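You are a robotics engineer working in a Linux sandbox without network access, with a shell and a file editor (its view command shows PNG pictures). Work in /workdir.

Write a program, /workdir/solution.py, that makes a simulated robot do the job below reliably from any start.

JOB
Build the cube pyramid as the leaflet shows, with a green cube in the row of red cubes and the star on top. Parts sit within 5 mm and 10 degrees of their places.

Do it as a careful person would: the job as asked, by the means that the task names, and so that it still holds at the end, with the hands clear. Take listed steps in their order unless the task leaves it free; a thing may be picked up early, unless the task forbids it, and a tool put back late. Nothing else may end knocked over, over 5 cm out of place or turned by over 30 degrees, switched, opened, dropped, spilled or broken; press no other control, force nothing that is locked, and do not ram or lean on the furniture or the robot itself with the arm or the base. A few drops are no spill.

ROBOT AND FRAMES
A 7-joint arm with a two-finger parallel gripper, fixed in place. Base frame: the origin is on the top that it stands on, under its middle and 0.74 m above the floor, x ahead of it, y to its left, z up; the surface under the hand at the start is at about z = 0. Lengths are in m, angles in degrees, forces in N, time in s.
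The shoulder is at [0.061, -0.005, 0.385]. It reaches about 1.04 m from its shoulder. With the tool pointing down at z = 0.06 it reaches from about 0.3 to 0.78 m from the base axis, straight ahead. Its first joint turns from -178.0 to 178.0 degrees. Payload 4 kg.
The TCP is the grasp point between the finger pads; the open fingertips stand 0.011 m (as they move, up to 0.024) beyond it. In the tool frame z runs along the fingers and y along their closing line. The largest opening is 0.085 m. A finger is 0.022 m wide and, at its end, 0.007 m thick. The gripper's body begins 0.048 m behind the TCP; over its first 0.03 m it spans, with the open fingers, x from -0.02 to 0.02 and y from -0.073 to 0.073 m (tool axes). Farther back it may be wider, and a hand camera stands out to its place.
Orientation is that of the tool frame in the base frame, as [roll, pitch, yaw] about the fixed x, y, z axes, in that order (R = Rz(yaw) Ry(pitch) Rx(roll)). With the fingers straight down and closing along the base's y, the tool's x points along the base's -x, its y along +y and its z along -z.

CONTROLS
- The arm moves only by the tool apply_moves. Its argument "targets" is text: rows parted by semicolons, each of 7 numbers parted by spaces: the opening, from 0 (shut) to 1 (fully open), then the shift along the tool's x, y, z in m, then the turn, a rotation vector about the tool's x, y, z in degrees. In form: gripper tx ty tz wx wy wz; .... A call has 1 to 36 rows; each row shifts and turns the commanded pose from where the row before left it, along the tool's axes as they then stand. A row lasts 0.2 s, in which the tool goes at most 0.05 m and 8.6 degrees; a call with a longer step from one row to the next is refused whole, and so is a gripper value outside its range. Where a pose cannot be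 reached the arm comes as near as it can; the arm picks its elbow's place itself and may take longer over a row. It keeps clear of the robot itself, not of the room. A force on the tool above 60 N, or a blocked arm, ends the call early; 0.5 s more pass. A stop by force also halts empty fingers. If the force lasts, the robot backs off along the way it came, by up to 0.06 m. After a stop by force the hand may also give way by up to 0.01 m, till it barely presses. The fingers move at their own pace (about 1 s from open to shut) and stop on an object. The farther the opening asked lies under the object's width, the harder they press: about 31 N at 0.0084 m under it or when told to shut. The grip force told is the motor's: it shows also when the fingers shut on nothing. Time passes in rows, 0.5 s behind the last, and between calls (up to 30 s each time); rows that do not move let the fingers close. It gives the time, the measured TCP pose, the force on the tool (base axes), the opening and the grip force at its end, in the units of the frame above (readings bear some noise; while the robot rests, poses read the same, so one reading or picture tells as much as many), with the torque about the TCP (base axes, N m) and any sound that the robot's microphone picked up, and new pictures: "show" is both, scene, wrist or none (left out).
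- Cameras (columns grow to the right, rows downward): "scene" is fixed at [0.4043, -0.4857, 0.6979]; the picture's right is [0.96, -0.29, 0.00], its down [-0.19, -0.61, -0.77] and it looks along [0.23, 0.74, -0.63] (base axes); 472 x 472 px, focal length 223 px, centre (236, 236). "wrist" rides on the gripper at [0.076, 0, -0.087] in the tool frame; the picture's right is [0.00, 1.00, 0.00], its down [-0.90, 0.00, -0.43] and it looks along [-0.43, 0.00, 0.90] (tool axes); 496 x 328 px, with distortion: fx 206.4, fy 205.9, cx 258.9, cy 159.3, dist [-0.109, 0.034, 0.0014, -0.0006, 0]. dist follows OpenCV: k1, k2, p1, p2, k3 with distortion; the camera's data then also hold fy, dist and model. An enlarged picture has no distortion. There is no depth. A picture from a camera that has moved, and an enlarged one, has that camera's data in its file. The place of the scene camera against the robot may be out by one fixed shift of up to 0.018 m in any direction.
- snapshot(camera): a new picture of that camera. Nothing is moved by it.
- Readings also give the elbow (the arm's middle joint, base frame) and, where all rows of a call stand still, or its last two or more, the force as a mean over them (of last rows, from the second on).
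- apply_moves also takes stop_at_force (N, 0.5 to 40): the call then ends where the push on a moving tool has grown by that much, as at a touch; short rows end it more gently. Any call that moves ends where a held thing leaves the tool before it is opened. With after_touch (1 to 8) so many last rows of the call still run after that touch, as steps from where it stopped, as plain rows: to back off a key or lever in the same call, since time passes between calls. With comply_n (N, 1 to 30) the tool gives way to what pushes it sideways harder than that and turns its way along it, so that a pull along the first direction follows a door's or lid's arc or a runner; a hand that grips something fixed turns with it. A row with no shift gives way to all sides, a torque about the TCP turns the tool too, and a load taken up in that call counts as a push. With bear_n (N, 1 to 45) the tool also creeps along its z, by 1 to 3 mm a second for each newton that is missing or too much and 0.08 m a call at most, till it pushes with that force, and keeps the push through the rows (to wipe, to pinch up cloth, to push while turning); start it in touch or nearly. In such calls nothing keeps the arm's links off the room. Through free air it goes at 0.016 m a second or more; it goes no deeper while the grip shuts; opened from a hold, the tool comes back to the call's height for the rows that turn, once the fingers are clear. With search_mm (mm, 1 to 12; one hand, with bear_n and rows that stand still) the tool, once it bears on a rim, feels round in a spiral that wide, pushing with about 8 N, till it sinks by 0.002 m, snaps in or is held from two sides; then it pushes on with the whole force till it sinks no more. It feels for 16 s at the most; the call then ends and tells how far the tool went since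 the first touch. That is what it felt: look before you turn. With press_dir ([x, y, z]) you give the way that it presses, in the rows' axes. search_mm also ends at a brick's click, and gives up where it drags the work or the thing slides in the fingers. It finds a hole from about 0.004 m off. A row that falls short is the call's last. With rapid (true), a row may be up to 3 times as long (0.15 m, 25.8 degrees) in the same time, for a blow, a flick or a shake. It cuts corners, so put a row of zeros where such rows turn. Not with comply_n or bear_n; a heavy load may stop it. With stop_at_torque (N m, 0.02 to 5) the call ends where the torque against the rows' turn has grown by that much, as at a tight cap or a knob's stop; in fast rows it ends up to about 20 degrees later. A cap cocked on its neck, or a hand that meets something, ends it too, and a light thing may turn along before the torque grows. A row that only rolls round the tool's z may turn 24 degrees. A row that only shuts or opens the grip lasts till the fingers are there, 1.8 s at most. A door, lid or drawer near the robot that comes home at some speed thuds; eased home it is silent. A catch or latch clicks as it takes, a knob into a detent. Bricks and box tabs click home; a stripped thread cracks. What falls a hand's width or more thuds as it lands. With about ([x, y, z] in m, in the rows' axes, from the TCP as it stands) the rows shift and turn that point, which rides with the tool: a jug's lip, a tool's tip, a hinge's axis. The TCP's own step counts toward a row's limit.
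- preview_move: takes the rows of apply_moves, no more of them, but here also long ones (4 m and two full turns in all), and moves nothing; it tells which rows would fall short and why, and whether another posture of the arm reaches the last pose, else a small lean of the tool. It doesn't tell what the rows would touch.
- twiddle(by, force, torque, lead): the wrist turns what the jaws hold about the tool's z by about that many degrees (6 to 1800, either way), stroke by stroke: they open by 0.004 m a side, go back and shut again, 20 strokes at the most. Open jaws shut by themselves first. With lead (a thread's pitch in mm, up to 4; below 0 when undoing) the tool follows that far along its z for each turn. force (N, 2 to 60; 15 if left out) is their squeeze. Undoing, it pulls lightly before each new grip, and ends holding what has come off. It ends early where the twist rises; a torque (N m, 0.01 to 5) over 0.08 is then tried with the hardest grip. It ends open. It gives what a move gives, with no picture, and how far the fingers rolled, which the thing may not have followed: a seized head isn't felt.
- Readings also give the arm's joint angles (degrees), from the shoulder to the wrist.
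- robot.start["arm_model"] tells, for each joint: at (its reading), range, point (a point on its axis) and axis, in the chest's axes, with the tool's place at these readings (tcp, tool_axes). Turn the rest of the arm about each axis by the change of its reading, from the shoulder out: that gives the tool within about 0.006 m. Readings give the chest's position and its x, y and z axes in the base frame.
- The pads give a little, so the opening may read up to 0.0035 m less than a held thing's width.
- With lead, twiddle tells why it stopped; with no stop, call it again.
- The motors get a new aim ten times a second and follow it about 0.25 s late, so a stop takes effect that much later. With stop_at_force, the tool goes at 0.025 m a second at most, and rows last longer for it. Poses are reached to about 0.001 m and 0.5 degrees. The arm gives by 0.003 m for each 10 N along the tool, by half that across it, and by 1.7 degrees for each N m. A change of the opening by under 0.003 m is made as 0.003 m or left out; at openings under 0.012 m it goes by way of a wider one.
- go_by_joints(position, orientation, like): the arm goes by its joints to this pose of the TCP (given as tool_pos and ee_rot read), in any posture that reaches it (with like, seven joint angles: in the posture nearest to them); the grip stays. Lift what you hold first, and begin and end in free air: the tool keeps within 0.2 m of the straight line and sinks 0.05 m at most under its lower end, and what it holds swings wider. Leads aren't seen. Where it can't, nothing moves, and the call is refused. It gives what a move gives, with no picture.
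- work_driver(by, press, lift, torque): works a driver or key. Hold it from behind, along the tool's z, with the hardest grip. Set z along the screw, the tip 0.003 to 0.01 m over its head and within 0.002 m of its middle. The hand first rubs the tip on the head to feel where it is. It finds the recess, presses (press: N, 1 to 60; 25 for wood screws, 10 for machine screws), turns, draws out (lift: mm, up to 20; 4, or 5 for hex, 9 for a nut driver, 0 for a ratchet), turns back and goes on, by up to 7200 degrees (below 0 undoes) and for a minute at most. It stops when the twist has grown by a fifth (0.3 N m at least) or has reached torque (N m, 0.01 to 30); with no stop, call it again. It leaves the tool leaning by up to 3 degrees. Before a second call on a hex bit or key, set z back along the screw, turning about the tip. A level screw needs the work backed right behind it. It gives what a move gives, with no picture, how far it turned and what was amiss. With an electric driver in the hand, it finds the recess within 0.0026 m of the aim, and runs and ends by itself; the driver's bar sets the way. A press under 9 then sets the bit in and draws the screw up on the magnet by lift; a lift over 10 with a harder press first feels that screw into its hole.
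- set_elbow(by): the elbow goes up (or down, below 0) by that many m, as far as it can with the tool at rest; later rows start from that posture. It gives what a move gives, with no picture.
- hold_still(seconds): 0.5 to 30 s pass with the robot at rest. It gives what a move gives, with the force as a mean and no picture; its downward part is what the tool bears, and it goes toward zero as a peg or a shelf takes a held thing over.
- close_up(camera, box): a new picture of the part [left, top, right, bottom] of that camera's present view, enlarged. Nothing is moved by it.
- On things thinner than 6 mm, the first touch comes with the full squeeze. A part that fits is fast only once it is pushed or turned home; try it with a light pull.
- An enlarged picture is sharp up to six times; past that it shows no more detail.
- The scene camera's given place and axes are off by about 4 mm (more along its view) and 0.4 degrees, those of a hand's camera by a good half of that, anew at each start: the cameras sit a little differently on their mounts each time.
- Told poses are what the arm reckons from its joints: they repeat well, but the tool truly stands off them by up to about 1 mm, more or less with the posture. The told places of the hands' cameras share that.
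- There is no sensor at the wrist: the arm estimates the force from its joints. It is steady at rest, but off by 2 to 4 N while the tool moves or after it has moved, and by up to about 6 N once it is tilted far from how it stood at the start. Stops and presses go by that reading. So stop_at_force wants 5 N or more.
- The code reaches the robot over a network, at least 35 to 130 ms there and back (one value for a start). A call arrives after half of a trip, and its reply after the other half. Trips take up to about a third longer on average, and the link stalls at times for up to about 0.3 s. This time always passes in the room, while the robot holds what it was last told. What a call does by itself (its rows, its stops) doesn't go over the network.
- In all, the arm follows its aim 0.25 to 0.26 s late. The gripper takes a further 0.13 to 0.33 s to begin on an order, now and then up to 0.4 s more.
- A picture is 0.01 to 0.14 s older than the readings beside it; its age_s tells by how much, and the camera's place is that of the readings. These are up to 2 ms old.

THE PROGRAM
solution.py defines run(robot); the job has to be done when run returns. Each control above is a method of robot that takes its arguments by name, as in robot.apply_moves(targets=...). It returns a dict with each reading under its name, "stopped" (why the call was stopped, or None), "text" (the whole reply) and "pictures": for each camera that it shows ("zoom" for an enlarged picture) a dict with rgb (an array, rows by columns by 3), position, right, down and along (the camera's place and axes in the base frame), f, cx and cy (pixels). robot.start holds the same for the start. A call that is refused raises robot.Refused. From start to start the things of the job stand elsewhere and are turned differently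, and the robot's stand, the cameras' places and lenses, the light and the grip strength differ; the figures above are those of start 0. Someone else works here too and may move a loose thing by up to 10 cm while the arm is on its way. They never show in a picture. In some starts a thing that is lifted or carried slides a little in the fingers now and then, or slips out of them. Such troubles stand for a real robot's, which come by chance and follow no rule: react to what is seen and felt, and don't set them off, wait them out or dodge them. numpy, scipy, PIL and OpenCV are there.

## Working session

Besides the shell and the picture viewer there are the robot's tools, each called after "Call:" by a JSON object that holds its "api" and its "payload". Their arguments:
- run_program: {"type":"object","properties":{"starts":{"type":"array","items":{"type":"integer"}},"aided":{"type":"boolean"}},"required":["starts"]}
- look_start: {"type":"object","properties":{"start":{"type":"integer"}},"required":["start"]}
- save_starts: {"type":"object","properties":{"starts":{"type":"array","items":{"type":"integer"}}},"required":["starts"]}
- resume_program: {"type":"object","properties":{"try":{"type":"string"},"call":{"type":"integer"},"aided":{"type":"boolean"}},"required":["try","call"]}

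Start 0 reads:
time: 0.0
tool_pos: [0.4043, 0.1978, 0.2694]
ee_rot: [179.8, 0.2, 179.7]
contact_force: [0.0, 0.0, 0.0]
ft_torque: [0.0, 0.0, 0.0]
gripper_width: 0.0853
gripper_force: 0.2
joint angles: [8.3, 24.2, -28.9, 107.2, 14.4, 52.0, 135.7]
elbow: [0.2281, 0.0179, 0.7698]
chest position: [-0.0001, 0.0, 0.3847]
chest axes: [[1.0, 0.0004, 0.0], [-0.0004, 1.0, 0.0], [0.0, 0.0, 1.0]]
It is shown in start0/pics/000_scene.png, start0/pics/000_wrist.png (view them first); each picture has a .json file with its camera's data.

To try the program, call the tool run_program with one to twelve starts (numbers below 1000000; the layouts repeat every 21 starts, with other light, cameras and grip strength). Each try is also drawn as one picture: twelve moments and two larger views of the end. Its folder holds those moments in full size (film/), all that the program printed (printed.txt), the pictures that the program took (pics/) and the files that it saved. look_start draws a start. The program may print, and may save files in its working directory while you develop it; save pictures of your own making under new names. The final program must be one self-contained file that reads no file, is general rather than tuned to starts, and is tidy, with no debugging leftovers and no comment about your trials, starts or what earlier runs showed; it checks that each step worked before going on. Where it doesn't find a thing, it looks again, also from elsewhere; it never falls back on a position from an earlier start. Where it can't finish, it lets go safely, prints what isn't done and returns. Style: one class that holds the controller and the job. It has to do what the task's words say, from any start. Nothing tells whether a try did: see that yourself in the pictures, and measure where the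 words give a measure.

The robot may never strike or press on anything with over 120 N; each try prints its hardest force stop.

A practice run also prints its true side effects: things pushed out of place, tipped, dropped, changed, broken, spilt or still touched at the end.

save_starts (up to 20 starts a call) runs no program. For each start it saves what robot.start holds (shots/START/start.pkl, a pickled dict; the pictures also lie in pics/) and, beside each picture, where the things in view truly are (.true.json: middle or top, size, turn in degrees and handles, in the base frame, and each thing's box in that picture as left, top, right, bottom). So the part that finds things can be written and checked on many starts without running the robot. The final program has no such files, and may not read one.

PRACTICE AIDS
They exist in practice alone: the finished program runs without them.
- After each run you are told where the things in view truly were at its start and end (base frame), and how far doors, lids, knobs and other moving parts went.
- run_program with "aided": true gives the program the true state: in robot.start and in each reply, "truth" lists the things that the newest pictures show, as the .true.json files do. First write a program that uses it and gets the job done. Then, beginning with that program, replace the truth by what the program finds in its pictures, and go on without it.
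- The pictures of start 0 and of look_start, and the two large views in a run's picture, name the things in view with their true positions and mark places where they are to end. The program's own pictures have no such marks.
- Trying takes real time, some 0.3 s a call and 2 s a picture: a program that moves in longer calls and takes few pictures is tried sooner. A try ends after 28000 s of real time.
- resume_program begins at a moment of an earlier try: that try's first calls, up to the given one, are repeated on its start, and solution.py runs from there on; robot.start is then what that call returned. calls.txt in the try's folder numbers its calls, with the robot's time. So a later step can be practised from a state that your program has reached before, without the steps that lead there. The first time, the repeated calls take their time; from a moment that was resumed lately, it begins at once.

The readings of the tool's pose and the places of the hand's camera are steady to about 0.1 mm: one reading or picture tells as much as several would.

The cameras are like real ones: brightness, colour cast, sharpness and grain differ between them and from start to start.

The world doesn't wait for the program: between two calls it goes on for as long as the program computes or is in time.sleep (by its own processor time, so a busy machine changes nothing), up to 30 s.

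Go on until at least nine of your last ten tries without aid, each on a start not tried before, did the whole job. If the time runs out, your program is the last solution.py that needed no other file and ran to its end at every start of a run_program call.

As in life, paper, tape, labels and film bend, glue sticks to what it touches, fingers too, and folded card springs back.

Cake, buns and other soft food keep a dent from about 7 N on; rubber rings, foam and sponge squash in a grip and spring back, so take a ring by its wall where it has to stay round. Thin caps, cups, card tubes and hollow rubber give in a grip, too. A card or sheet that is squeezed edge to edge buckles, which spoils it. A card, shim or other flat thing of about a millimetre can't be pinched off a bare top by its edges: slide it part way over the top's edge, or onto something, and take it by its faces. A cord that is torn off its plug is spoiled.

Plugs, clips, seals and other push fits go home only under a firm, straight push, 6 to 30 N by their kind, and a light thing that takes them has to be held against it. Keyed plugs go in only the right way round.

```bash
cd /workdir; ls -laR . | head -50; cat start0/pics/*.json; nproc; free -g; python3 -V; pip list 2>/dev/null
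```

```text
.:
total 16
drwxr-xr-x  4 agent agent 4096 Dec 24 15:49 .
drwxr-xr-x 22 root  root  4096 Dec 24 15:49 ..
drwxr-xr-x  2 agent agent 4096 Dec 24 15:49 pics
drwxr-xr-x  3 agent agent 4096 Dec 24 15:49 start0

./pics:
total 8
drwxr-xr-x 2 agent agent 4096 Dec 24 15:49 .
drwxr-xr-x 4 agent agent 4096 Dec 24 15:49 ..

./start0:
total 12
drwxr-xr-x 3 agent agent 4096 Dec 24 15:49 .
drwxr-xr-x 4 agent agent 4096 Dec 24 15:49 ..
drwxr-xr-x 2 agent agent 4096 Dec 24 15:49 pics

./start0/pics:
total 580
drwxr-xr-x 2 agent agent   4096 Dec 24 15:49 .
drwxr-xr-x 3 agent agent   4096 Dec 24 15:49 ..
-rw-r--r-- 1 agent agent    197 Jan  1  1970 000_scene.json
-rw-r--r-- 1 agent agent 306922 Jan  1  1970 000_scene.png
-rw-r--r-- 1 agent agent    272 Jan  1  1970 000_wrist.json
-rw-r--r-- 1 agent agent 267006 Jan  1  1970 000_wrist.png
{"position": [0.4043, -0.4857, 0.6979], "right": [0.956, -0.2932, 0.0], "down": [-0.1861, -0.6068, -0.7728], "along": [0.2266, 0.7388, -0.6347], "f": 223.0, "cx": 236.0, "cy": 236.0, "age_s": 0.02}{"position": [0.3273, 0.1981, 0.3564], "right": [0.0065, 1.0, 0.0029], "down": [0.9019, -0.0071, 0.4319], "along": [0.4319, -0.0002, -0.902], "f": 206.4, "cx": 258.9, "cy": 159.3, "fy": 205.9, "dist": [-0.109, 0.034, 0.0014, -0.0006, 0], "model": "radial", "age_s": 0.037}2
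               total        used        free      shared  buff/cache   available
Mem:               3           0           3           0           0           3
Swap:              0           0           0
Python 3.13.15
```

View /workdir/start0/pics/000_scene.png

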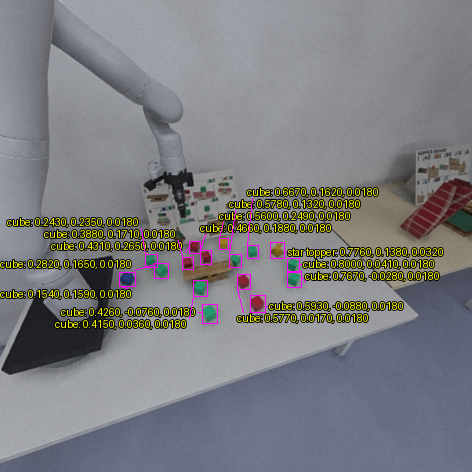

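View /workdir/start0/pics/000_wrist.png

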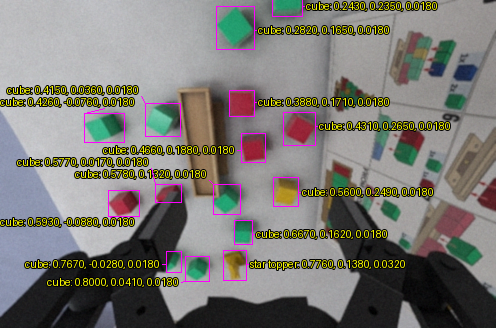

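Call:
{"api": "save_starts", "payload": {"starts": [0,1,2,3,4,5,6,7,8,9,10,11,12,13,14,15,16,17,18,19]}}

```text
shots/0: start.pkl, pics/000_scene.true.json, pics/000_wrist.true.json
shots/1: start.pkl, pics/000_scene.true.json, pics/000_wrist.true.json
shots/2: start.pkl, pics/000_scene.true.json, pics/000_wrist.true.json
shots/3: start.pkl, pics/000_scene.true.json, pics/000_wrist.true.json
shots/4: start.pkl, pics/000_scene.true.json, pics/000_wrist.true.json
shots/5: start.pkl, pics/000_scene.true.json, pics/000_wrist.true.json
shots/6: start.pkl, pics/000_scene.true.json, pics/000_wrist.true.json
shots/7: start.pkl, pics/000_scene.true.json, pics/000_wrist.true.json
shots/8: start.pkl, pics/000_scene.true.json, pics/000_wrist.true.json
shots/9: start.pkl, pics/000_scene.true.json, pics/000_wrist.true.json
shots/10: start.pkl, pics/000_scene.true.json, pics/000_wrist.true.json
shots/11: start.pkl, pics/000_scene.true.json, pics/000_wrist.true.json
shots/12: start.pkl, pics/000_scene.true.json, pics/000_wrist.true.json
shots/13: start.pkl, pics/000_scene.true.json, pics/000_wrist.true.json
shots/14: start.pkl, pics/000_scene.true.json, pics/000_wrist.true.json
shots/15: start.pkl, pics/000_scene.true.json, pics/000_wrist.true.json
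shots/16: start.pkl, pics/000_scene.true.json, pics/000_wrist.true.json
shots/17: start.pkl, pics/000_scene.true.json, pics/000_wrist.true.json
shots/18: start.pkl, pics/000_scene.true.json, pics/000_wrist.true.json
shots/19: start.pkl, pics/000_scene.true.json, pics/000_wrist.true.json
```

Call:
{"api": "look_start", "payload": {"start": 1}}

```text
time: 0.0
tool_pos: [0.4801, 0.2542, 0.3397]
ee_rot: [179.9, 0.0, 179.9]
contact_force: [0.0, 0.0, 0.0]
ft_torque: [0.0, 0.0, 0.0]
gripper_width: 0.0853
gripper_force: 0.0
joint angles: [14.2, 30.5, -27.4, 81.6, 14.2, 71.3, 137.0]
elbow: [0.2661, 0.0459, 0.749]
chest position: [-0.0001, 0.0, 0.3849]
chest axes: [[1.0, 0.0, 0.0], [0.0, 1.0, 0.0], [0.0, 0.0, 1.0]]
pictures: runs/002_start1/pics/000_scene.png, runs/002_start1/pics/000_wrist.png
```

```bash
cd /workdir; cat shots/0/pics/000_scene.true.json; echo; cat shots/0/pics/000_wrist.true.json; echo; python3 -c "
import pickle
d=pickle.load(open('shots/0/start.pkl','rb'))
for k,v in d.items():
    if k!='pictures': print(k,':',v)
for k,v in d['pictures'].items():
    print(k,{a:(b if a!='rgb' else b.shape) for a,b in v.items()})
"; python3 -c "import cv2,scipy,numpy,PIL;print(cv2.__version__,scipy.__version__,numpy.__version__,PIL.__version__)"
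```

```text
{"time_s": 0.0, "things": [{"name": "cube", "centre": [0.431, 0.265, 0.018], "size": [0.036, 0.036, 0.036], "yaw": 153.0, "tilt": 0, "foot_top_z": [0.0, 0.036], "box": [189, 241, 200, 253]}, {"name": "cube", "centre": [0.388, 0.171, 0.018], "size": [0.036, 0.036, 0.036], "yaw": -90.0, "tilt": 0, "foot_top_z": [0.0, 0.036], "box": [182, 257, 193, 269]}, {"name": "cube", "centre": [0.767, -0.028, 0.018], "size": [0.036, 0.036, 0.036], "yaw": -53.0, "tilt": 0, "foot_top_z": [0.0, 0.036], "box": [287, 271, 301, 287]}, {"name": "cube", "centre": [0.466, 0.188, 0.018], "size": [0.036, 0.036, 0.036], "yaw": 99.0, "tilt": 0, "foot_top_z": [0.0, 0.036], "box": [200, 250, 211, 264]}, {"name": "cube", "centre": [0.593, -0.088, 0.018], "size": [0.036, 0.036, 0.036], "yaw": -75.0, "tilt": 0, "foot_top_z": [0.0, 0.036], "box": [250, 295, 265, 312]}, {"name": "cube", "centre": [0.426, -0.076, 0.018], "size": [0.036, 0.036, 0.036], "yaw": -164.0, "tilt": 0, "foot_top_z": [0.0, 0.036], "box": [202, 304, 217, 323]}, {"name": "cube", "centre": [0.56, 0.249, 0.018], "size": [0.036, 0.036, 0.036], "yaw": 165.0, "tilt": 0, "foot_top_z": [0.0, 0.036], "box": [219, 238, 228, 249]}, {"name": "cube", "centre": [0.578, 0.132, 0.018], "size": [0.036, 0.036, 0.036], "yaw": -49.0, "tilt": 0, "foot_top_z": [0.0, 0.036], "box": [229, 254, 241, 267]}, {"name": "cube", "centre": [0.8, 0.041, 0.018], "size": [0.036, 0.036, 0.036], "yaw": 131.0, "tilt": 0, "foot_top_z": [0.0, 0.036], "box": [287, 258, 299, 272]}, {"name": "cube", "centre": [0.667, 0.162, 0.018], "size": [0.036, 0.036, 0.036], "yaw": -3.0, "tilt": 0, "foot_top_z": [0.0, 0.036], "box": [247, 245, 258, 258]}, {"name": "cube", "centre": [0.282, 0.165, 0.018], "size": [0.036, 0.036, 0.036], "yaw": 38.0, "tilt": 0, "foot_top_z": [0.0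, 0.036], "box": [154, 263, 168, 278]}, {"name": "cube", "centre": [0.154, 0.159, 0.018], "size": [0.036, 0.036, 0.036], "yaw": 152.0, "tilt": 0, "foot_top_z": [0.0, 0.036], "box": [119, 272, 135, 286]}, {"name": "cube", "centre": [0.577, 0.017, 0.018], "size": [0.036, 0.036, 0.036], "yaw": -164.0, "tilt": 0, "foot_top_z": [0.0, 0.036], "box": [237, 274, 250, 289]}, {"name": "cube", "centre": [0.415, 0.036, 0.018], "size": [0.036, 0.036, 0.036], "yaw": 55.0, "tilt": 0, "foot_top_z": [0.0, 0.036], "box": [193, 280, 207, 296]}, {"name": "cube", "centre": [0.243, 0.235, 0.018], "size": [0.036, 0.036, 0.036], "yaw": 5.0, "tilt": 0, "foot_top_z": [0.0, 0.036], "box": [145, 254, 157, 267]}, {"name": "star topper", "centre": [0.776, 0.138, 0.032], "size": [0.053, 0.043, 0.063], "yaw": -159.0, "tilt": 0, "foot_top_z": [0.0, 0.063], "box": [270, 242, 284, 258]}]}
{"time_s": 0.0, "things": [{"name": "cube", "centre": [0.431, 0.265, 0.018], "size": [0.036, 0.036, 0.036], "yaw": 153.0, "tilt": 0, "foot_top_z": [0.0, 0.036], "box": [283, 112, 315, 145]}, {"name": "cube", "centre": [0.388, 0.171, 0.018], "size": [0.036, 0.036, 0.036], "yaw": -90.0, "tilt": 0, "foot_top_z": [0.0, 0.036], "box": [229, 90, 254, 116]}, {"name": "cube", "centre": [0.767, -0.028, 0.018], "size": [0.036, 0.036, 0.036], "yaw": -53.0, "tilt": 0, "foot_top_z": [0.0, 0.036], "box": [166, 251, 181, 272]}, {"name": "cube", "centre": [0.466, 0.188, 0.018], "size": [0.036, 0.036, 0.036], "yaw": 99.0, "tilt": 0, "foot_top_z": [0.0, 0.036], "box": [241, 133, 265, 162]}, {"name": "cube", "centre": [0.593, -0.088, 0.018], "size": [0.036, 0.036, 0.036], "yaw": -75.0, "tilt": 0, "foot_top_z": [0.0, 0.036], "box": [108, 190, 139, 216]}, {"name": "cube", "centre": [0.426, -0.076, 0.018], "size": [0.036, 0.036, 0.036], "yaw":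 -164.0, "tilt": 0, "foot_top_z": [0.0, 0.036], "box": [84, 113, 124, 142]}, {"name": "cube", "centre": [0.56, 0.249, 0.018], "size": [0.036, 0.036, 0.036], "yaw": 165.0, "tilt": 0, "foot_top_z": [0.0, 0.036], "box": [273, 177, 298, 206]}, {"name": "cube", "centre": [0.578, 0.132, 0.018], "size": [0.036, 0.036, 0.036], "yaw": -49.0, "tilt": 0, "foot_top_z": [0.0, 0.036], "box": [213, 184, 240, 214]}, {"name": "cube", "centre": [0.8, 0.041, 0.018], "size": [0.036, 0.036, 0.036], "yaw": 131.0, "tilt": 0, "foot_top_z": [0.0, 0.036], "box": [185, 256, 209, 281]}, {"name": "cube", "centre": [0.667, 0.162, 0.018], "size": [0.036, 0.036, 0.036], "yaw": -3.0, "tilt": 0, "foot_top_z": [0.0, 0.036], "box": [234, 220, 252, 244]}, {"name": "cube", "centre": [0.282, 0.165, 0.018], "size": [0.036, 0.036, 0.036], "yaw": 38.0, "tilt": 0, "foot_top_z": [0.0, 0.036], "box": [216, 6, 254, 49]}, {"name": "cube", "centre": [0.154, 0.159, 0.018], "size": [0.036, 0.036, 0.036], "yaw": 152.0, "tilt": 0, "foot_top_z": [0.0, 0.036]}, {"name": "cube", "centre": [0.577, 0.017, 0.018], "size": [0.036, 0.036, 0.036], "yaw": -164.0, "tilt": 0, "foot_top_z": [0.0, 0.036], "box": [155, 184, 181, 202]}, {"name": "cube", "centre": [0.415, 0.036, 0.018], "size": [0.036, 0.036, 0.036], "yaw": 55.0, "tilt": 0, "foot_top_z": [0.0, 0.036], "box": [145, 103, 180, 136]}, {"name": "cube", "centre": [0.243, 0.235, 0.018], "size": [0.036, 0.036, 0.036], "yaw": 5.0, "tilt": 0, "foot_top_z": [0.0, 0.036], "box": [272, -14, 302, 16]}, {"name": "star topper", "centre": [0.776, 0.138, 0.032], "size": [0.053, 0.043, 0.063], "yaw": -159.0, "tilt": 0, "foot_top_z": [0.0, 0.063], "box": [223, 250, 246, 280]}]}
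stopped : None
text : time: 0.0
tool_pos: [0.4043, 0.1978, 0.2694]
ee_rot: [179.8, 0.2, 179.7]
contact_force: [0.0, 0.0, 0.0]
ft_torque: [0.0, 0.0, 0.0]
gripper_width: 0.0853
gripper_force: 0.2
joint angles: [8.3, 24.2, -28.9, 107.2, 14.4, 52.0, 135.7]
elbow: [0.2281, 0.0179, 0.7698]
chest position: [-0.0001, 0.0, 0.3847]
chest axes: [[1.0, 0.0004, 0.0], [-0.0004, 1.0, 0.0], [0.0, 0.0, 1.0]]
time : 0.0
tool_pos : [0.4043, 0.1978, 0.2694]
ee_rot : [179.8, 0.2, 179.7]
contact_force : [0.0, 0.0, 0.0]
ft_torque : [0.0, 0.0, 0.0]
gripper_width : 0.0853
gripper_force : 0.2
joint angles : [8.3, 24.2, -28.9, 107.2, 14.4, 52.0, 135.7]
elbow : [0.2281, 0.0179, 0.7698]
chest position : [-0.0001, 0.0, 0.3847]
chest axes : [[1.0, 0.0004, 0.0], [-0.0004, 1.0, 0.0], [0.0, 0.0, 1.0]]
arm_model : {'at': [8.28, 24.15, -28.94, 107.16, 14.41, 52.05, 135.68], 'range': [[-175.0, 175.0], [-126.0, 126.0], [-175.0, 175.0], [2.0, 145.0], [-175.0, 175.0], [-117.0, 117.0], [-175.0, 175.0]], 'point': [[0.06, 0.0, -0.1283], [0.0608, -0.0053, 0.0], [0.1469, 0.0008, 0.192], [0.2285, 0.0183, 0.3852], [0.3435, 0.138, 0.2591], [0.4036, 0.1964, 0.1943], [0.404, 0.1973, 0.0269]], 'axis': [[0.0, 0.0, 1.0], [-0.144, 0.9896, 0.0], [-0.4049, -0.0589, -0.9125], [-0.563, 0.8024, 0.198], [-0.569, -0.55, 0.6113], [-0.6944, 0.7196, 0.0011], [-0.0026, -0.0041, 1.0]], 'slides': [False, False, False, False, False, False, False], 'tcp': [0.4043, 0.1978, -0.1152], 'tool_axes': [[-1.0, 0.0059, -0.0026], [0.0059, 1.0, 0.0041], [0.0026, 0.0041, -1.0]]}
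scene {'position': array([ 0.4043, -0.4857,  0.6979]), 'right': array([ 0.956 , -0.2932,  0.    ]), 'down': array([-0.1861, -0.6068, -0.7728]), 'along': array([ 0.2266,  0.7388, -0.6347]), 'f': 223.0, 'cx': 236.0, 'cy': 236.0, 'age_s': 0.02, 'rgb': (472, 472, 3)}
wrist {'position': array([0.3273, 0.1981, 0.3564]), 'right': array([0.0065, 1.    , 0.0029]), 'down': array([ 0.9019, -0.0071,  0.4319]), 'along': array([ 4.319e-01, -2.000e-04, -9.020e-01]), 'f': 206.4, 'cx': 258.9, 'cy': 159.3, 'fy': 205.9, 'dist': array([-0.109 ,  0.034 ,  0.0014, -0.0006,  0.    ]), 'model': 'radial', 'age_s': 0.037, 'rgb': (328, 496, 3)}
4.12.0 1.16.1 2.3.5 12.3.0
```

View /workdir/runs/002_start1/pics/000_scene.png

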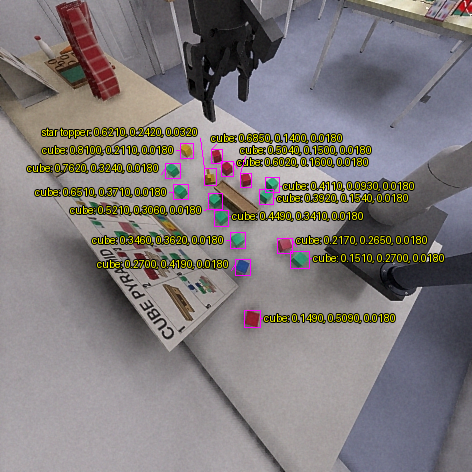

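View /workdir/runs/002_start1/pics/000_wrist.png

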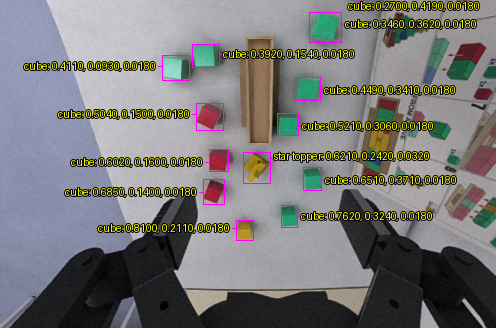

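```bash
cd /workdir; mkdir -p dev; cat > dev/mont.py <<'E'
import pickle,numpy as np,cv2,json
S=[pickle.load(open(f'shots/{i}/start.pkl','rb')) for i in range(20)]
for cam in ('scene','wrist'):
    for k in range(0,20,6 if cam=='scene' else 9):
        ims=[]
        for i in range(k,k+(6 if cam=='scene' else 9)):
            if i<20:
                im=S[i]['pictures'][cam]['rgb'].copy()
                im=cv2.resize(im,(520,520) if cam=='scene' else (520,344))
                cv2.putText(im,str(i),(5,25),0,0.9,(255,255,0),2)
            else: im=np.zeros_like(ims[0])
            ims.append(im)
        rows=[np.hstack(ims[j:j+3]) for j in range(0,len(ims),3)]
        cv2.imwrite(f'dev/m_{cam}_{k}.png',np.vstack(rows)[...,::-1])
for i,s in enumerate(S):
    p=s['pictures']
    print(i,s['tool_pos'],s['ee_rot'],s['chest position'],s['joint angles'],p['scene']['position'],p['scene']['f'],p['scene']['rgb'].shape,p['wrist']['rgb'].shape,p['wrist']['f'],p['wrist'].get('dist'), p['scene'].get('dist'))
E
python3 dev/mont.py
```

```text
0 [0.4043, 0.1978, 0.2694] [179.8, 0.2, 179.7] [-0.0001, 0.0, 0.3847] [8.3, 24.2, -28.9, 107.2, 14.4, 52.0, 135.7] [ 0.4043 -0.4857  0.6979] 223.0 (472, 472, 3) (328, 496, 3) 206.4 [-0.109   0.034   0.0014 -0.0006  0.    ] None
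1 [0.4801, 0.2542, 0.3397] [179.9, 0.0, 179.9] [-0.0001, 0.0, 0.3849] [14.2, 30.5, -27.4, 81.6, 14.2, 71.3, 137.0] [0.2251 0.4946 0.5322] 158.2 (472, 472, 3) (328, 496, 3) 206.4 [-0.109   0.034   0.0014 -0.0006  0.    ] None
2 [0.5085, 0.192, 0.3578] [180.0, 0.0, 179.9] [0.0001, 0.0001, 0.3849] [0.6, 31.4, -37.5, 79.9, 19.1, 75.1, 141.0] [ 0.0599 -0.6381  0.6987] 209.1 (472, 472, 3) (328, 496, 3) 206.4 [-0.109   0.034   0.0014 -0.0006  0.    ] None
3 [0.4906, 0.1453, 0.3016] [-180.0, 0.0, 180.0] [0.0003, 0.0, 0.3849] [-9.3, 32.1, -43.1, 92.8, 23.7, 64.6, 140.2] [0.0589 0.4979 0.6931] 191.1 (472, 472, 3) (328, 496, 3) 206.4 [-0.109   0.034   0.0014 -0.0006  0.    ] None
4 [0.2261, 0.371, 0.3274] [180.0, 0.0, 180.0] [0.0001, 0.0001, 0.3848] [61.5, 18.2, -5.5, 100.1, 1.9, 61.9, 112.4] [ 0.4045 -0.4851  0.5388] 177.4 (472, 472, 3) (328, 496, 3) 206.4 [-0.109   0.034   0.0014 -0.0006  0.    ] None
5 [0.2266, 0.386, 0.3185] [180.0, 0.0, -179.8] [-0.0, 0.0001, 0.3848] [62.5, 20.4, -5.3, 98.5, 2.1, 61.2, 111.7] [0.3989 0.4913 0.5329] 211.6 (472, 472, 3) (328, 496, 3) 206.4 [-0.109   0.034   0.0014 -0.0006  0.    ] None
6 [0.4303, 0.3238, 0.2567] [-180.0, 0.0, 180.0] [0.0, 0.0, 0.3848] [35.2, 33.4, -9.1, 90.0, 5.9, 57.0, 133.9] [ 0.2287 -0.4845  0.7025] 196.2 (472, 472, 3) (328, 496, 3) 206.4 [-0.109   0.034   0.0014 -0.0006  0.    ] None
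7 [0.2912, 0.4587, 0.3013] [180.0, 0.0, 180.0] [0.0001, 0.0001, 0.3849] [58.1, 33.1, -8.3, 81.3, 5.0, 66.0, 112.9] [ 0.3957 -0.483   0.7022] 186.6 (472, 472, 3) (328, 496, 3) 206.4 [-0.109   0.034   0.0014 -0.0006  0.    ] None
8 [0.5406, 0.1565, 0.2574] [-180.0, 0.0, -180.0] [-0.0, 0.0001, 0.3847] [-4.8, 40.6, -39.1, 86.3, 27.4, 63.0, 139.9] [0.4037 0.4933 0.6923] 188.8 (472, 472, 3) (328, 496, 3) 206.4 [-0.109   0.034   0.0014 -0.0006  0.    ] None
9 [0.2198, 0.441, 0.3255] [-180.0, 0.0, -179.9] [0.0, 0.0001, 0.3848] [67.1, 25.9, -4.2, 88.4, 2.0, 65.8, 108.4] [ 0.4033 -0.4834  0.7008] 200.0 (472, 472, 3) (328, 496, 3) 206.4 [-0.109   0.034   0.0014 -0.0006  0.    ] None
10 [0.1132, 0.4422, 0.3168] [-179.9, 0.0, 179.9] [0.0001, 0.0001, 0.3848] [80.2, 23.5, -3.9, 94.0, 1.7, 62.7, 95.3] [0.3988 0.6421 0.6926] 168.6 (472, 472, 3) (328, 496, 3) 206.4 [-0.109   0.034   0.0014 -0.0006  0.    ] None
11 [0.4985, -0.2154, 0.3041] [180.0, 0.0, -180.0] [-0.0, 0.0, 0.3849] [-9.3, 30.6, 26.8, 87.4, -14.6, 65.5, -141.0] [0.0618 0.4867 0.5428] 184.2 (472, 472, 3) (328, 496, 3) 206.4 [-0.109   0.034   0.0014 -0.0006  0.    ] None
12 [0.5395, -0.0802, 0.3022] [-180.0, 0.0, 180.0] [-0.0, -0.0001, 0.3848] [21.8, 36.0, 52.3, 88.8, -29.7, 70.0, -144.4] [0.0581 0.492  0.6945] 209.2 (472, 472, 3) (328, 496, 3) 206.4 [-0.109   0.034   0.0014 -0.0006  0.    ] None
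13 [0.5382, 0.0772, 0.3318] [179.9, 0.1, -180.0] [-0.0002, 0.0003, 0.3848] [-22.8, 38.5, -56.5, 83.4, 32.5, 75.3, 143.9] [0.4027 0.4916 0.693 ] 209.7 (472, 472, 3) (328, 496, 3) 206.4 [-0.109   0.034   0.0014 -0.0006  0.    ] None
14 [0.3422, 0.2737, 0.3277] [-180.0, -0.1, -179.9] [0.0001, -0.0, 0.385] [36.8, 16.7, -9.1, 102.3, 2.9, 61.3, 133.1] [ 0.4019 -0.4863  0.6968] 214.4 (472, 472, 3) (328, 496, 3) 206.4 [-0.109   0.034   0.0014 -0.0006  0.    ] None
15 [0.5406, 0.0556, 0.2798] [179.9, 0.1, 179.9] [-0.0, 0.0001, 0.3849] [-27.7, 45.2, -62.0, 88.7, 41.4, 71.4, 139.1] [ 0.3974 -0.4883  0.6951] 196.6 (472, 472, 3) (328, 496, 3) 206.4 [-0.109   0.034   0.0014 -0.0006  0.    ] None
16 [0.4719, 0.1106, 0.3116] [-180.0, 0.0, 180.0] [0.0001, -0.0, 0.3846] [-22.0, 32.6, -56.9, 97.0, 29.4, 66.8, 137.2] [ 0.4023 -0.4876  0.5356] 172.8 (472, 472, 3) (328, 496, 3) 206.4 [-0.109   0.034   0.0014 -0.0006  0.    ] None
17 [0.0957, 0.3637, 0.3002] [180.0, 0.0, -180.0] [-0.0, -0.0001, 0.3847] [79.7, 15.2, -5.6, 110.1, 1.8, 54.8, 93.9] [0.3937 0.4943 0.5329] 158.2 (472, 472, 3) (328, 496, 3) 206.4 [-0.109   0.034   0.0014 -0.0006  0.    ] None
18 [0.4477, 0.2107, 0.3402] [-180.0, 0.0, 180.0] [-0.0001, 0.0, 0.3847] [4.7, 25.4, -34.7, 91.5, 15.3, 67.9, 137.4] [0.0575 0.4896 0.6957] 187.0 (472, 472, 3) (328, 496, 3) 206.4 [-0.109   0.034   0.0014 -0.0006  0.    ] None
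19 [0.0809, -0.5373, 0.2669] [180.0, 0.0, 180.0] [0.0001, 0.0, 0.3847] [-77.0, 38.2, 19.1, 79.6, -13.0, 64.3, -82.1] [ 0.3926 -0.6452  0.6929] 187.1 (472, 472, 3) (328, 496, 3) 206.4 [-0.109   0.034   0.0014 -0.0006  0.    ] None
```

View /workdir/dev/m_scene_0.png

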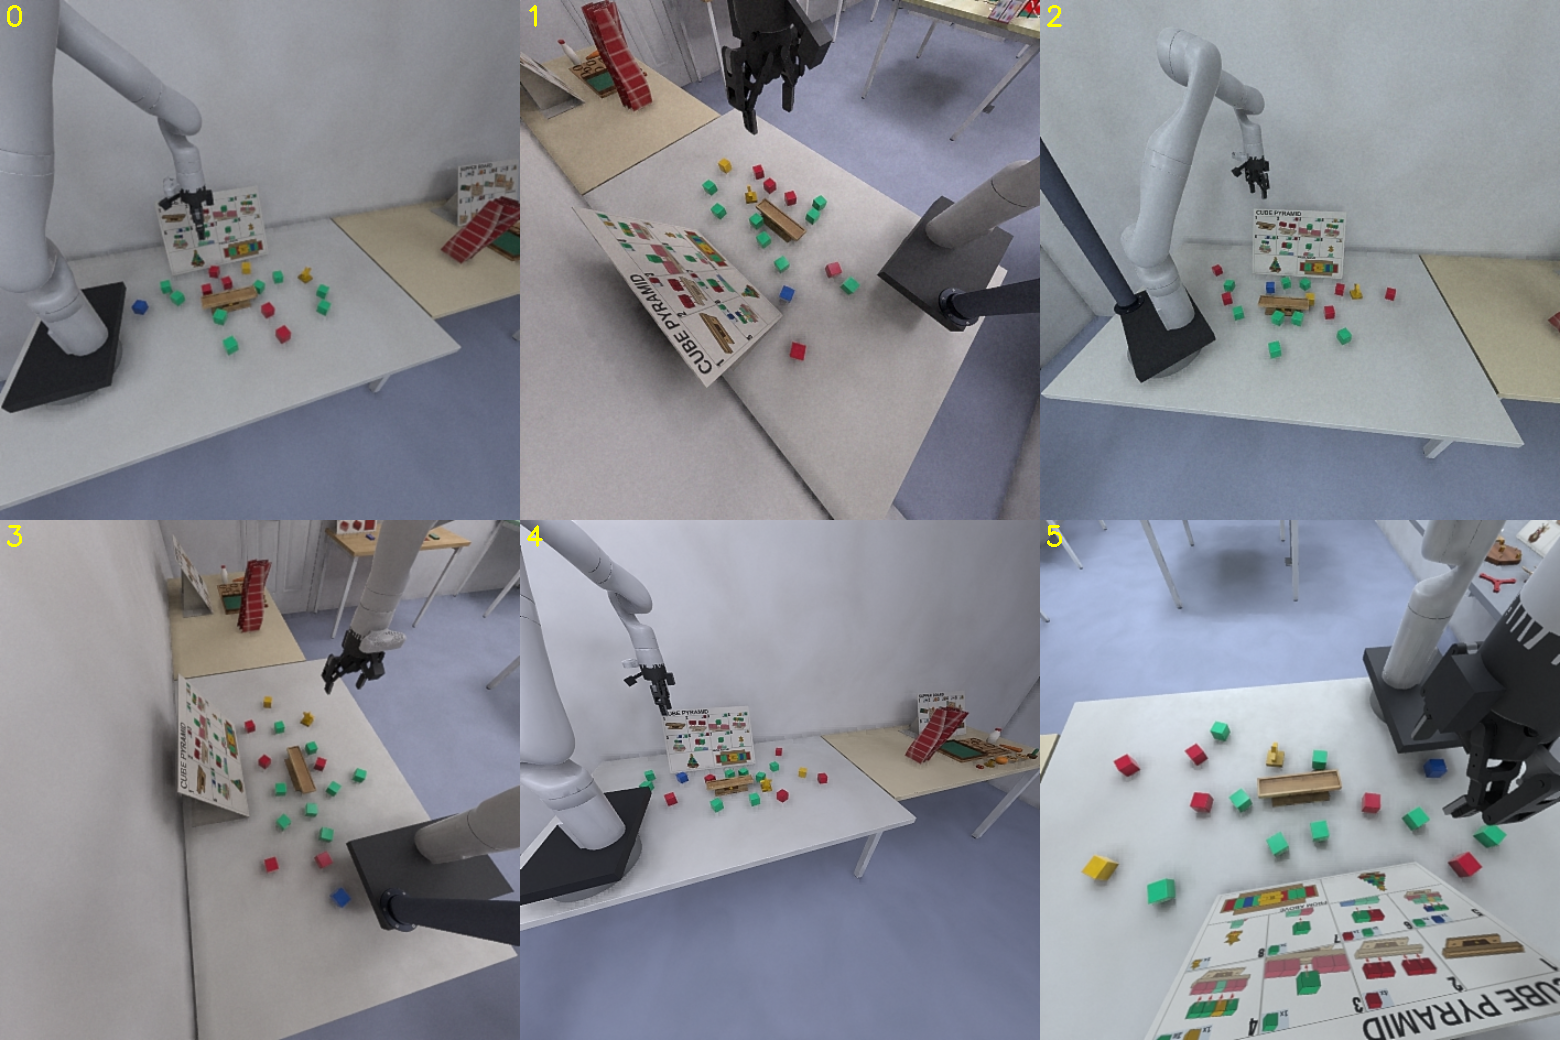

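View /workdir/dev/m_wrist_0.png

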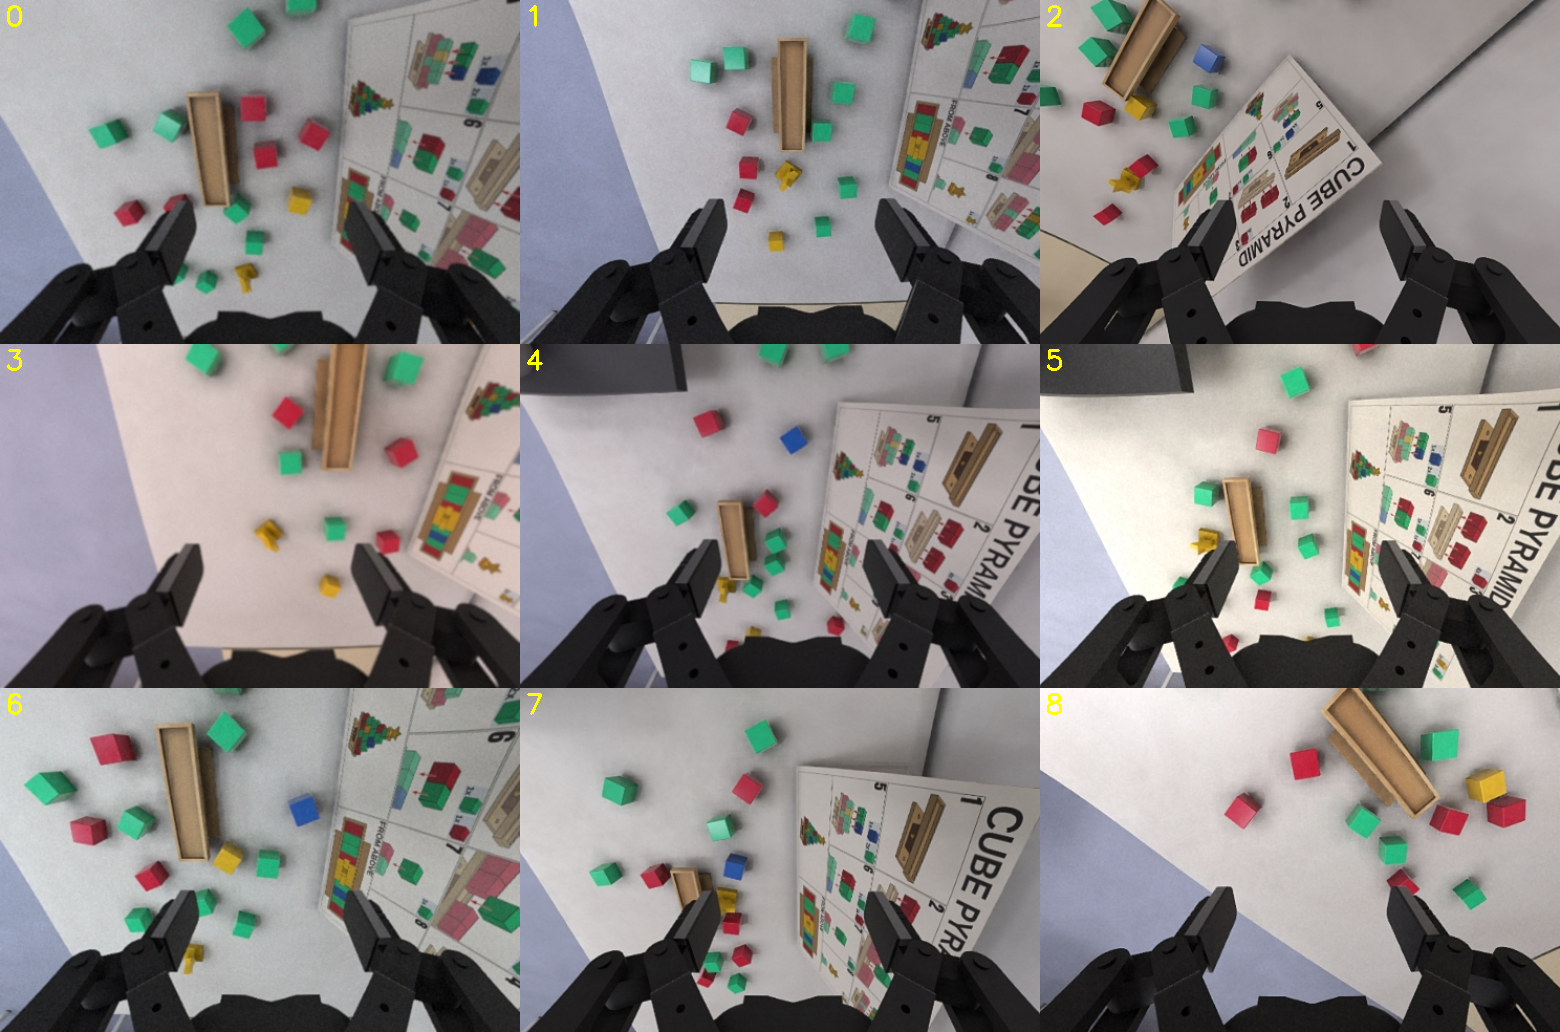

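View /workdir/dev/m_scene_6.png

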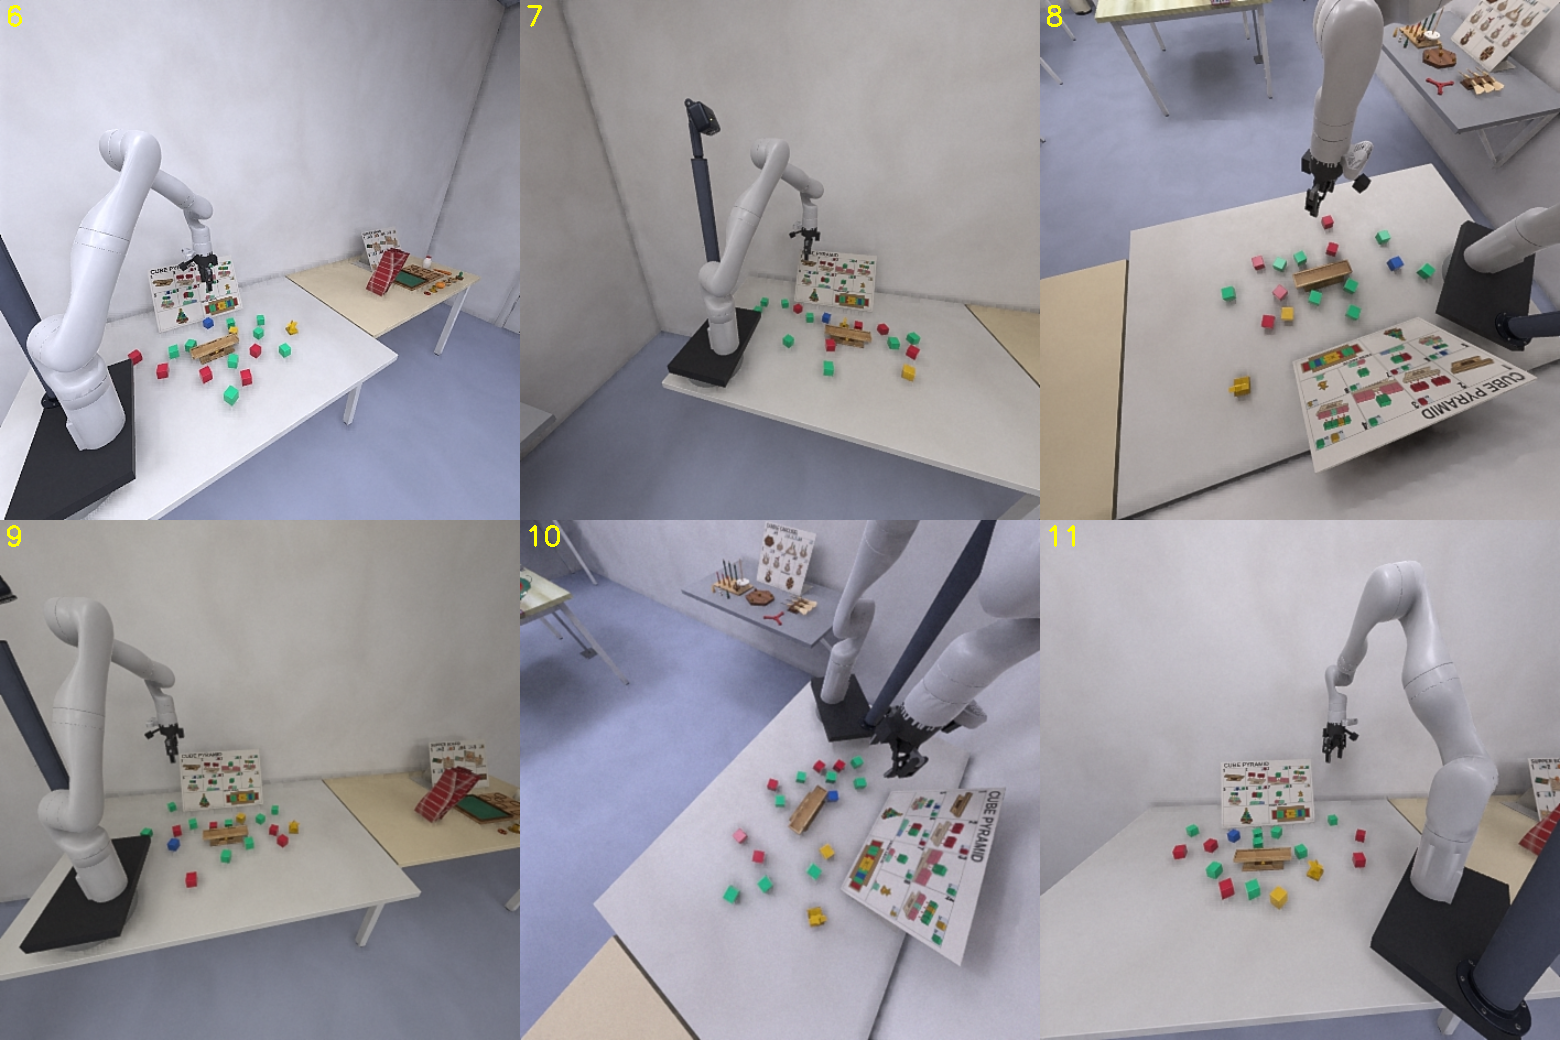

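View /workdir/dev/m_scene_12.png

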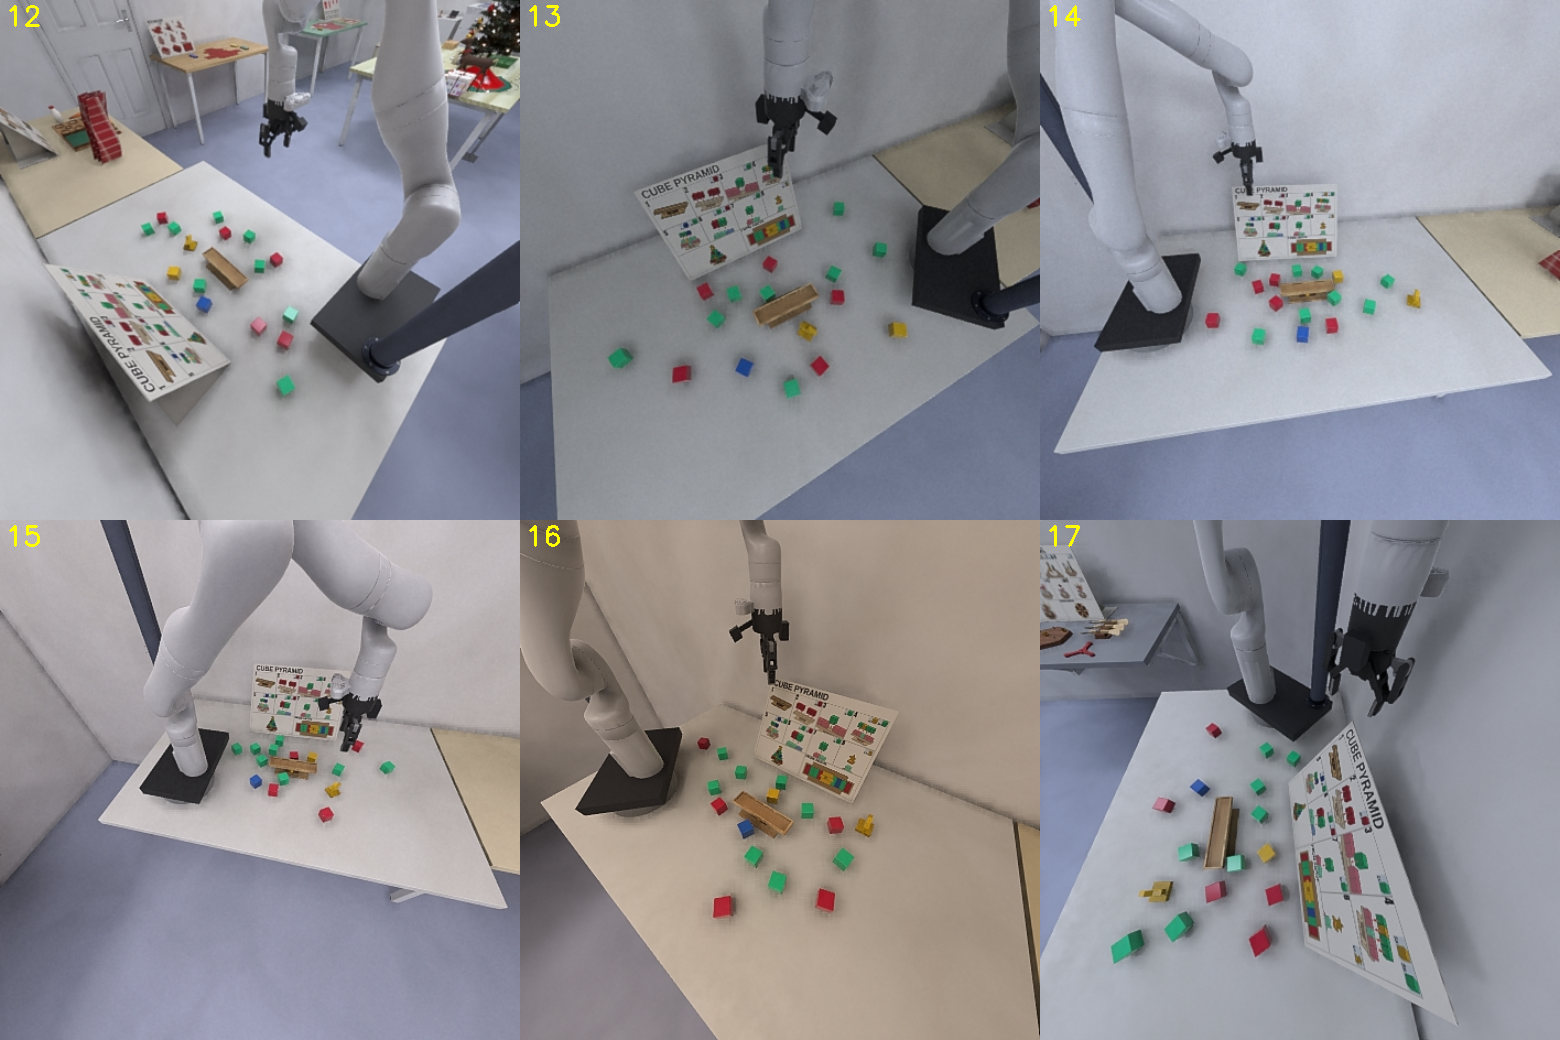

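View /workdir/dev/m_wrist_9.png

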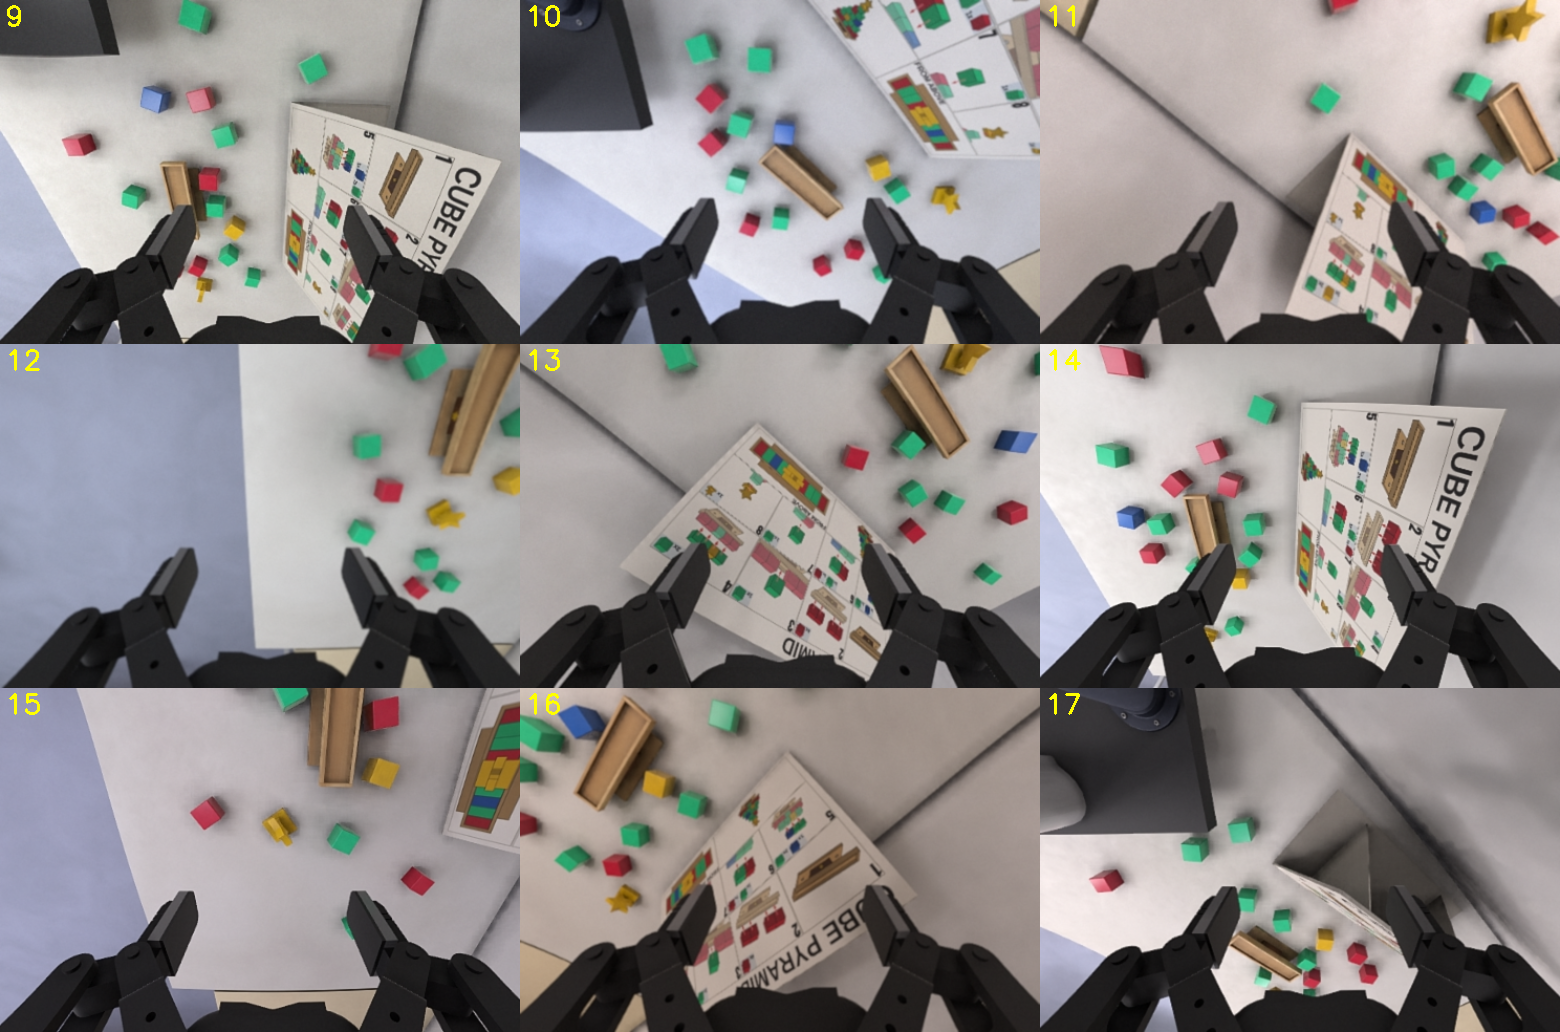

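```bash
cd /workdir; cat > solution.py <<'E'
import numpy as np
from PIL import Image
def run(robot):
    print(robot.start.keys())
    print(robot.start.get('truth'))
    for b in ([100,130,260,260],[100,130,180,210],[180,130,260,210],[120,180,200,260],[180,170,260,250],[200,245,280,315]):
        r=robot.close_up(camera='scene',box=b)
        print(r['text'])
        p=r['pictures']['zoom']
        print({k:(v if k!='rgb' else v.shape) for k,v in p.items()})
    for b in ([80,60,400,328],[320,0,496,120],[340,0,420,80]):
        r=robot.close_up(camera='wrist',box=b)
        print(r['text'])
        p=r['pictures']['zoom']
        print({k:(v if k!='rgb' else v.shape) for k,v in p.items()})
E
```

```text
(no output)
```

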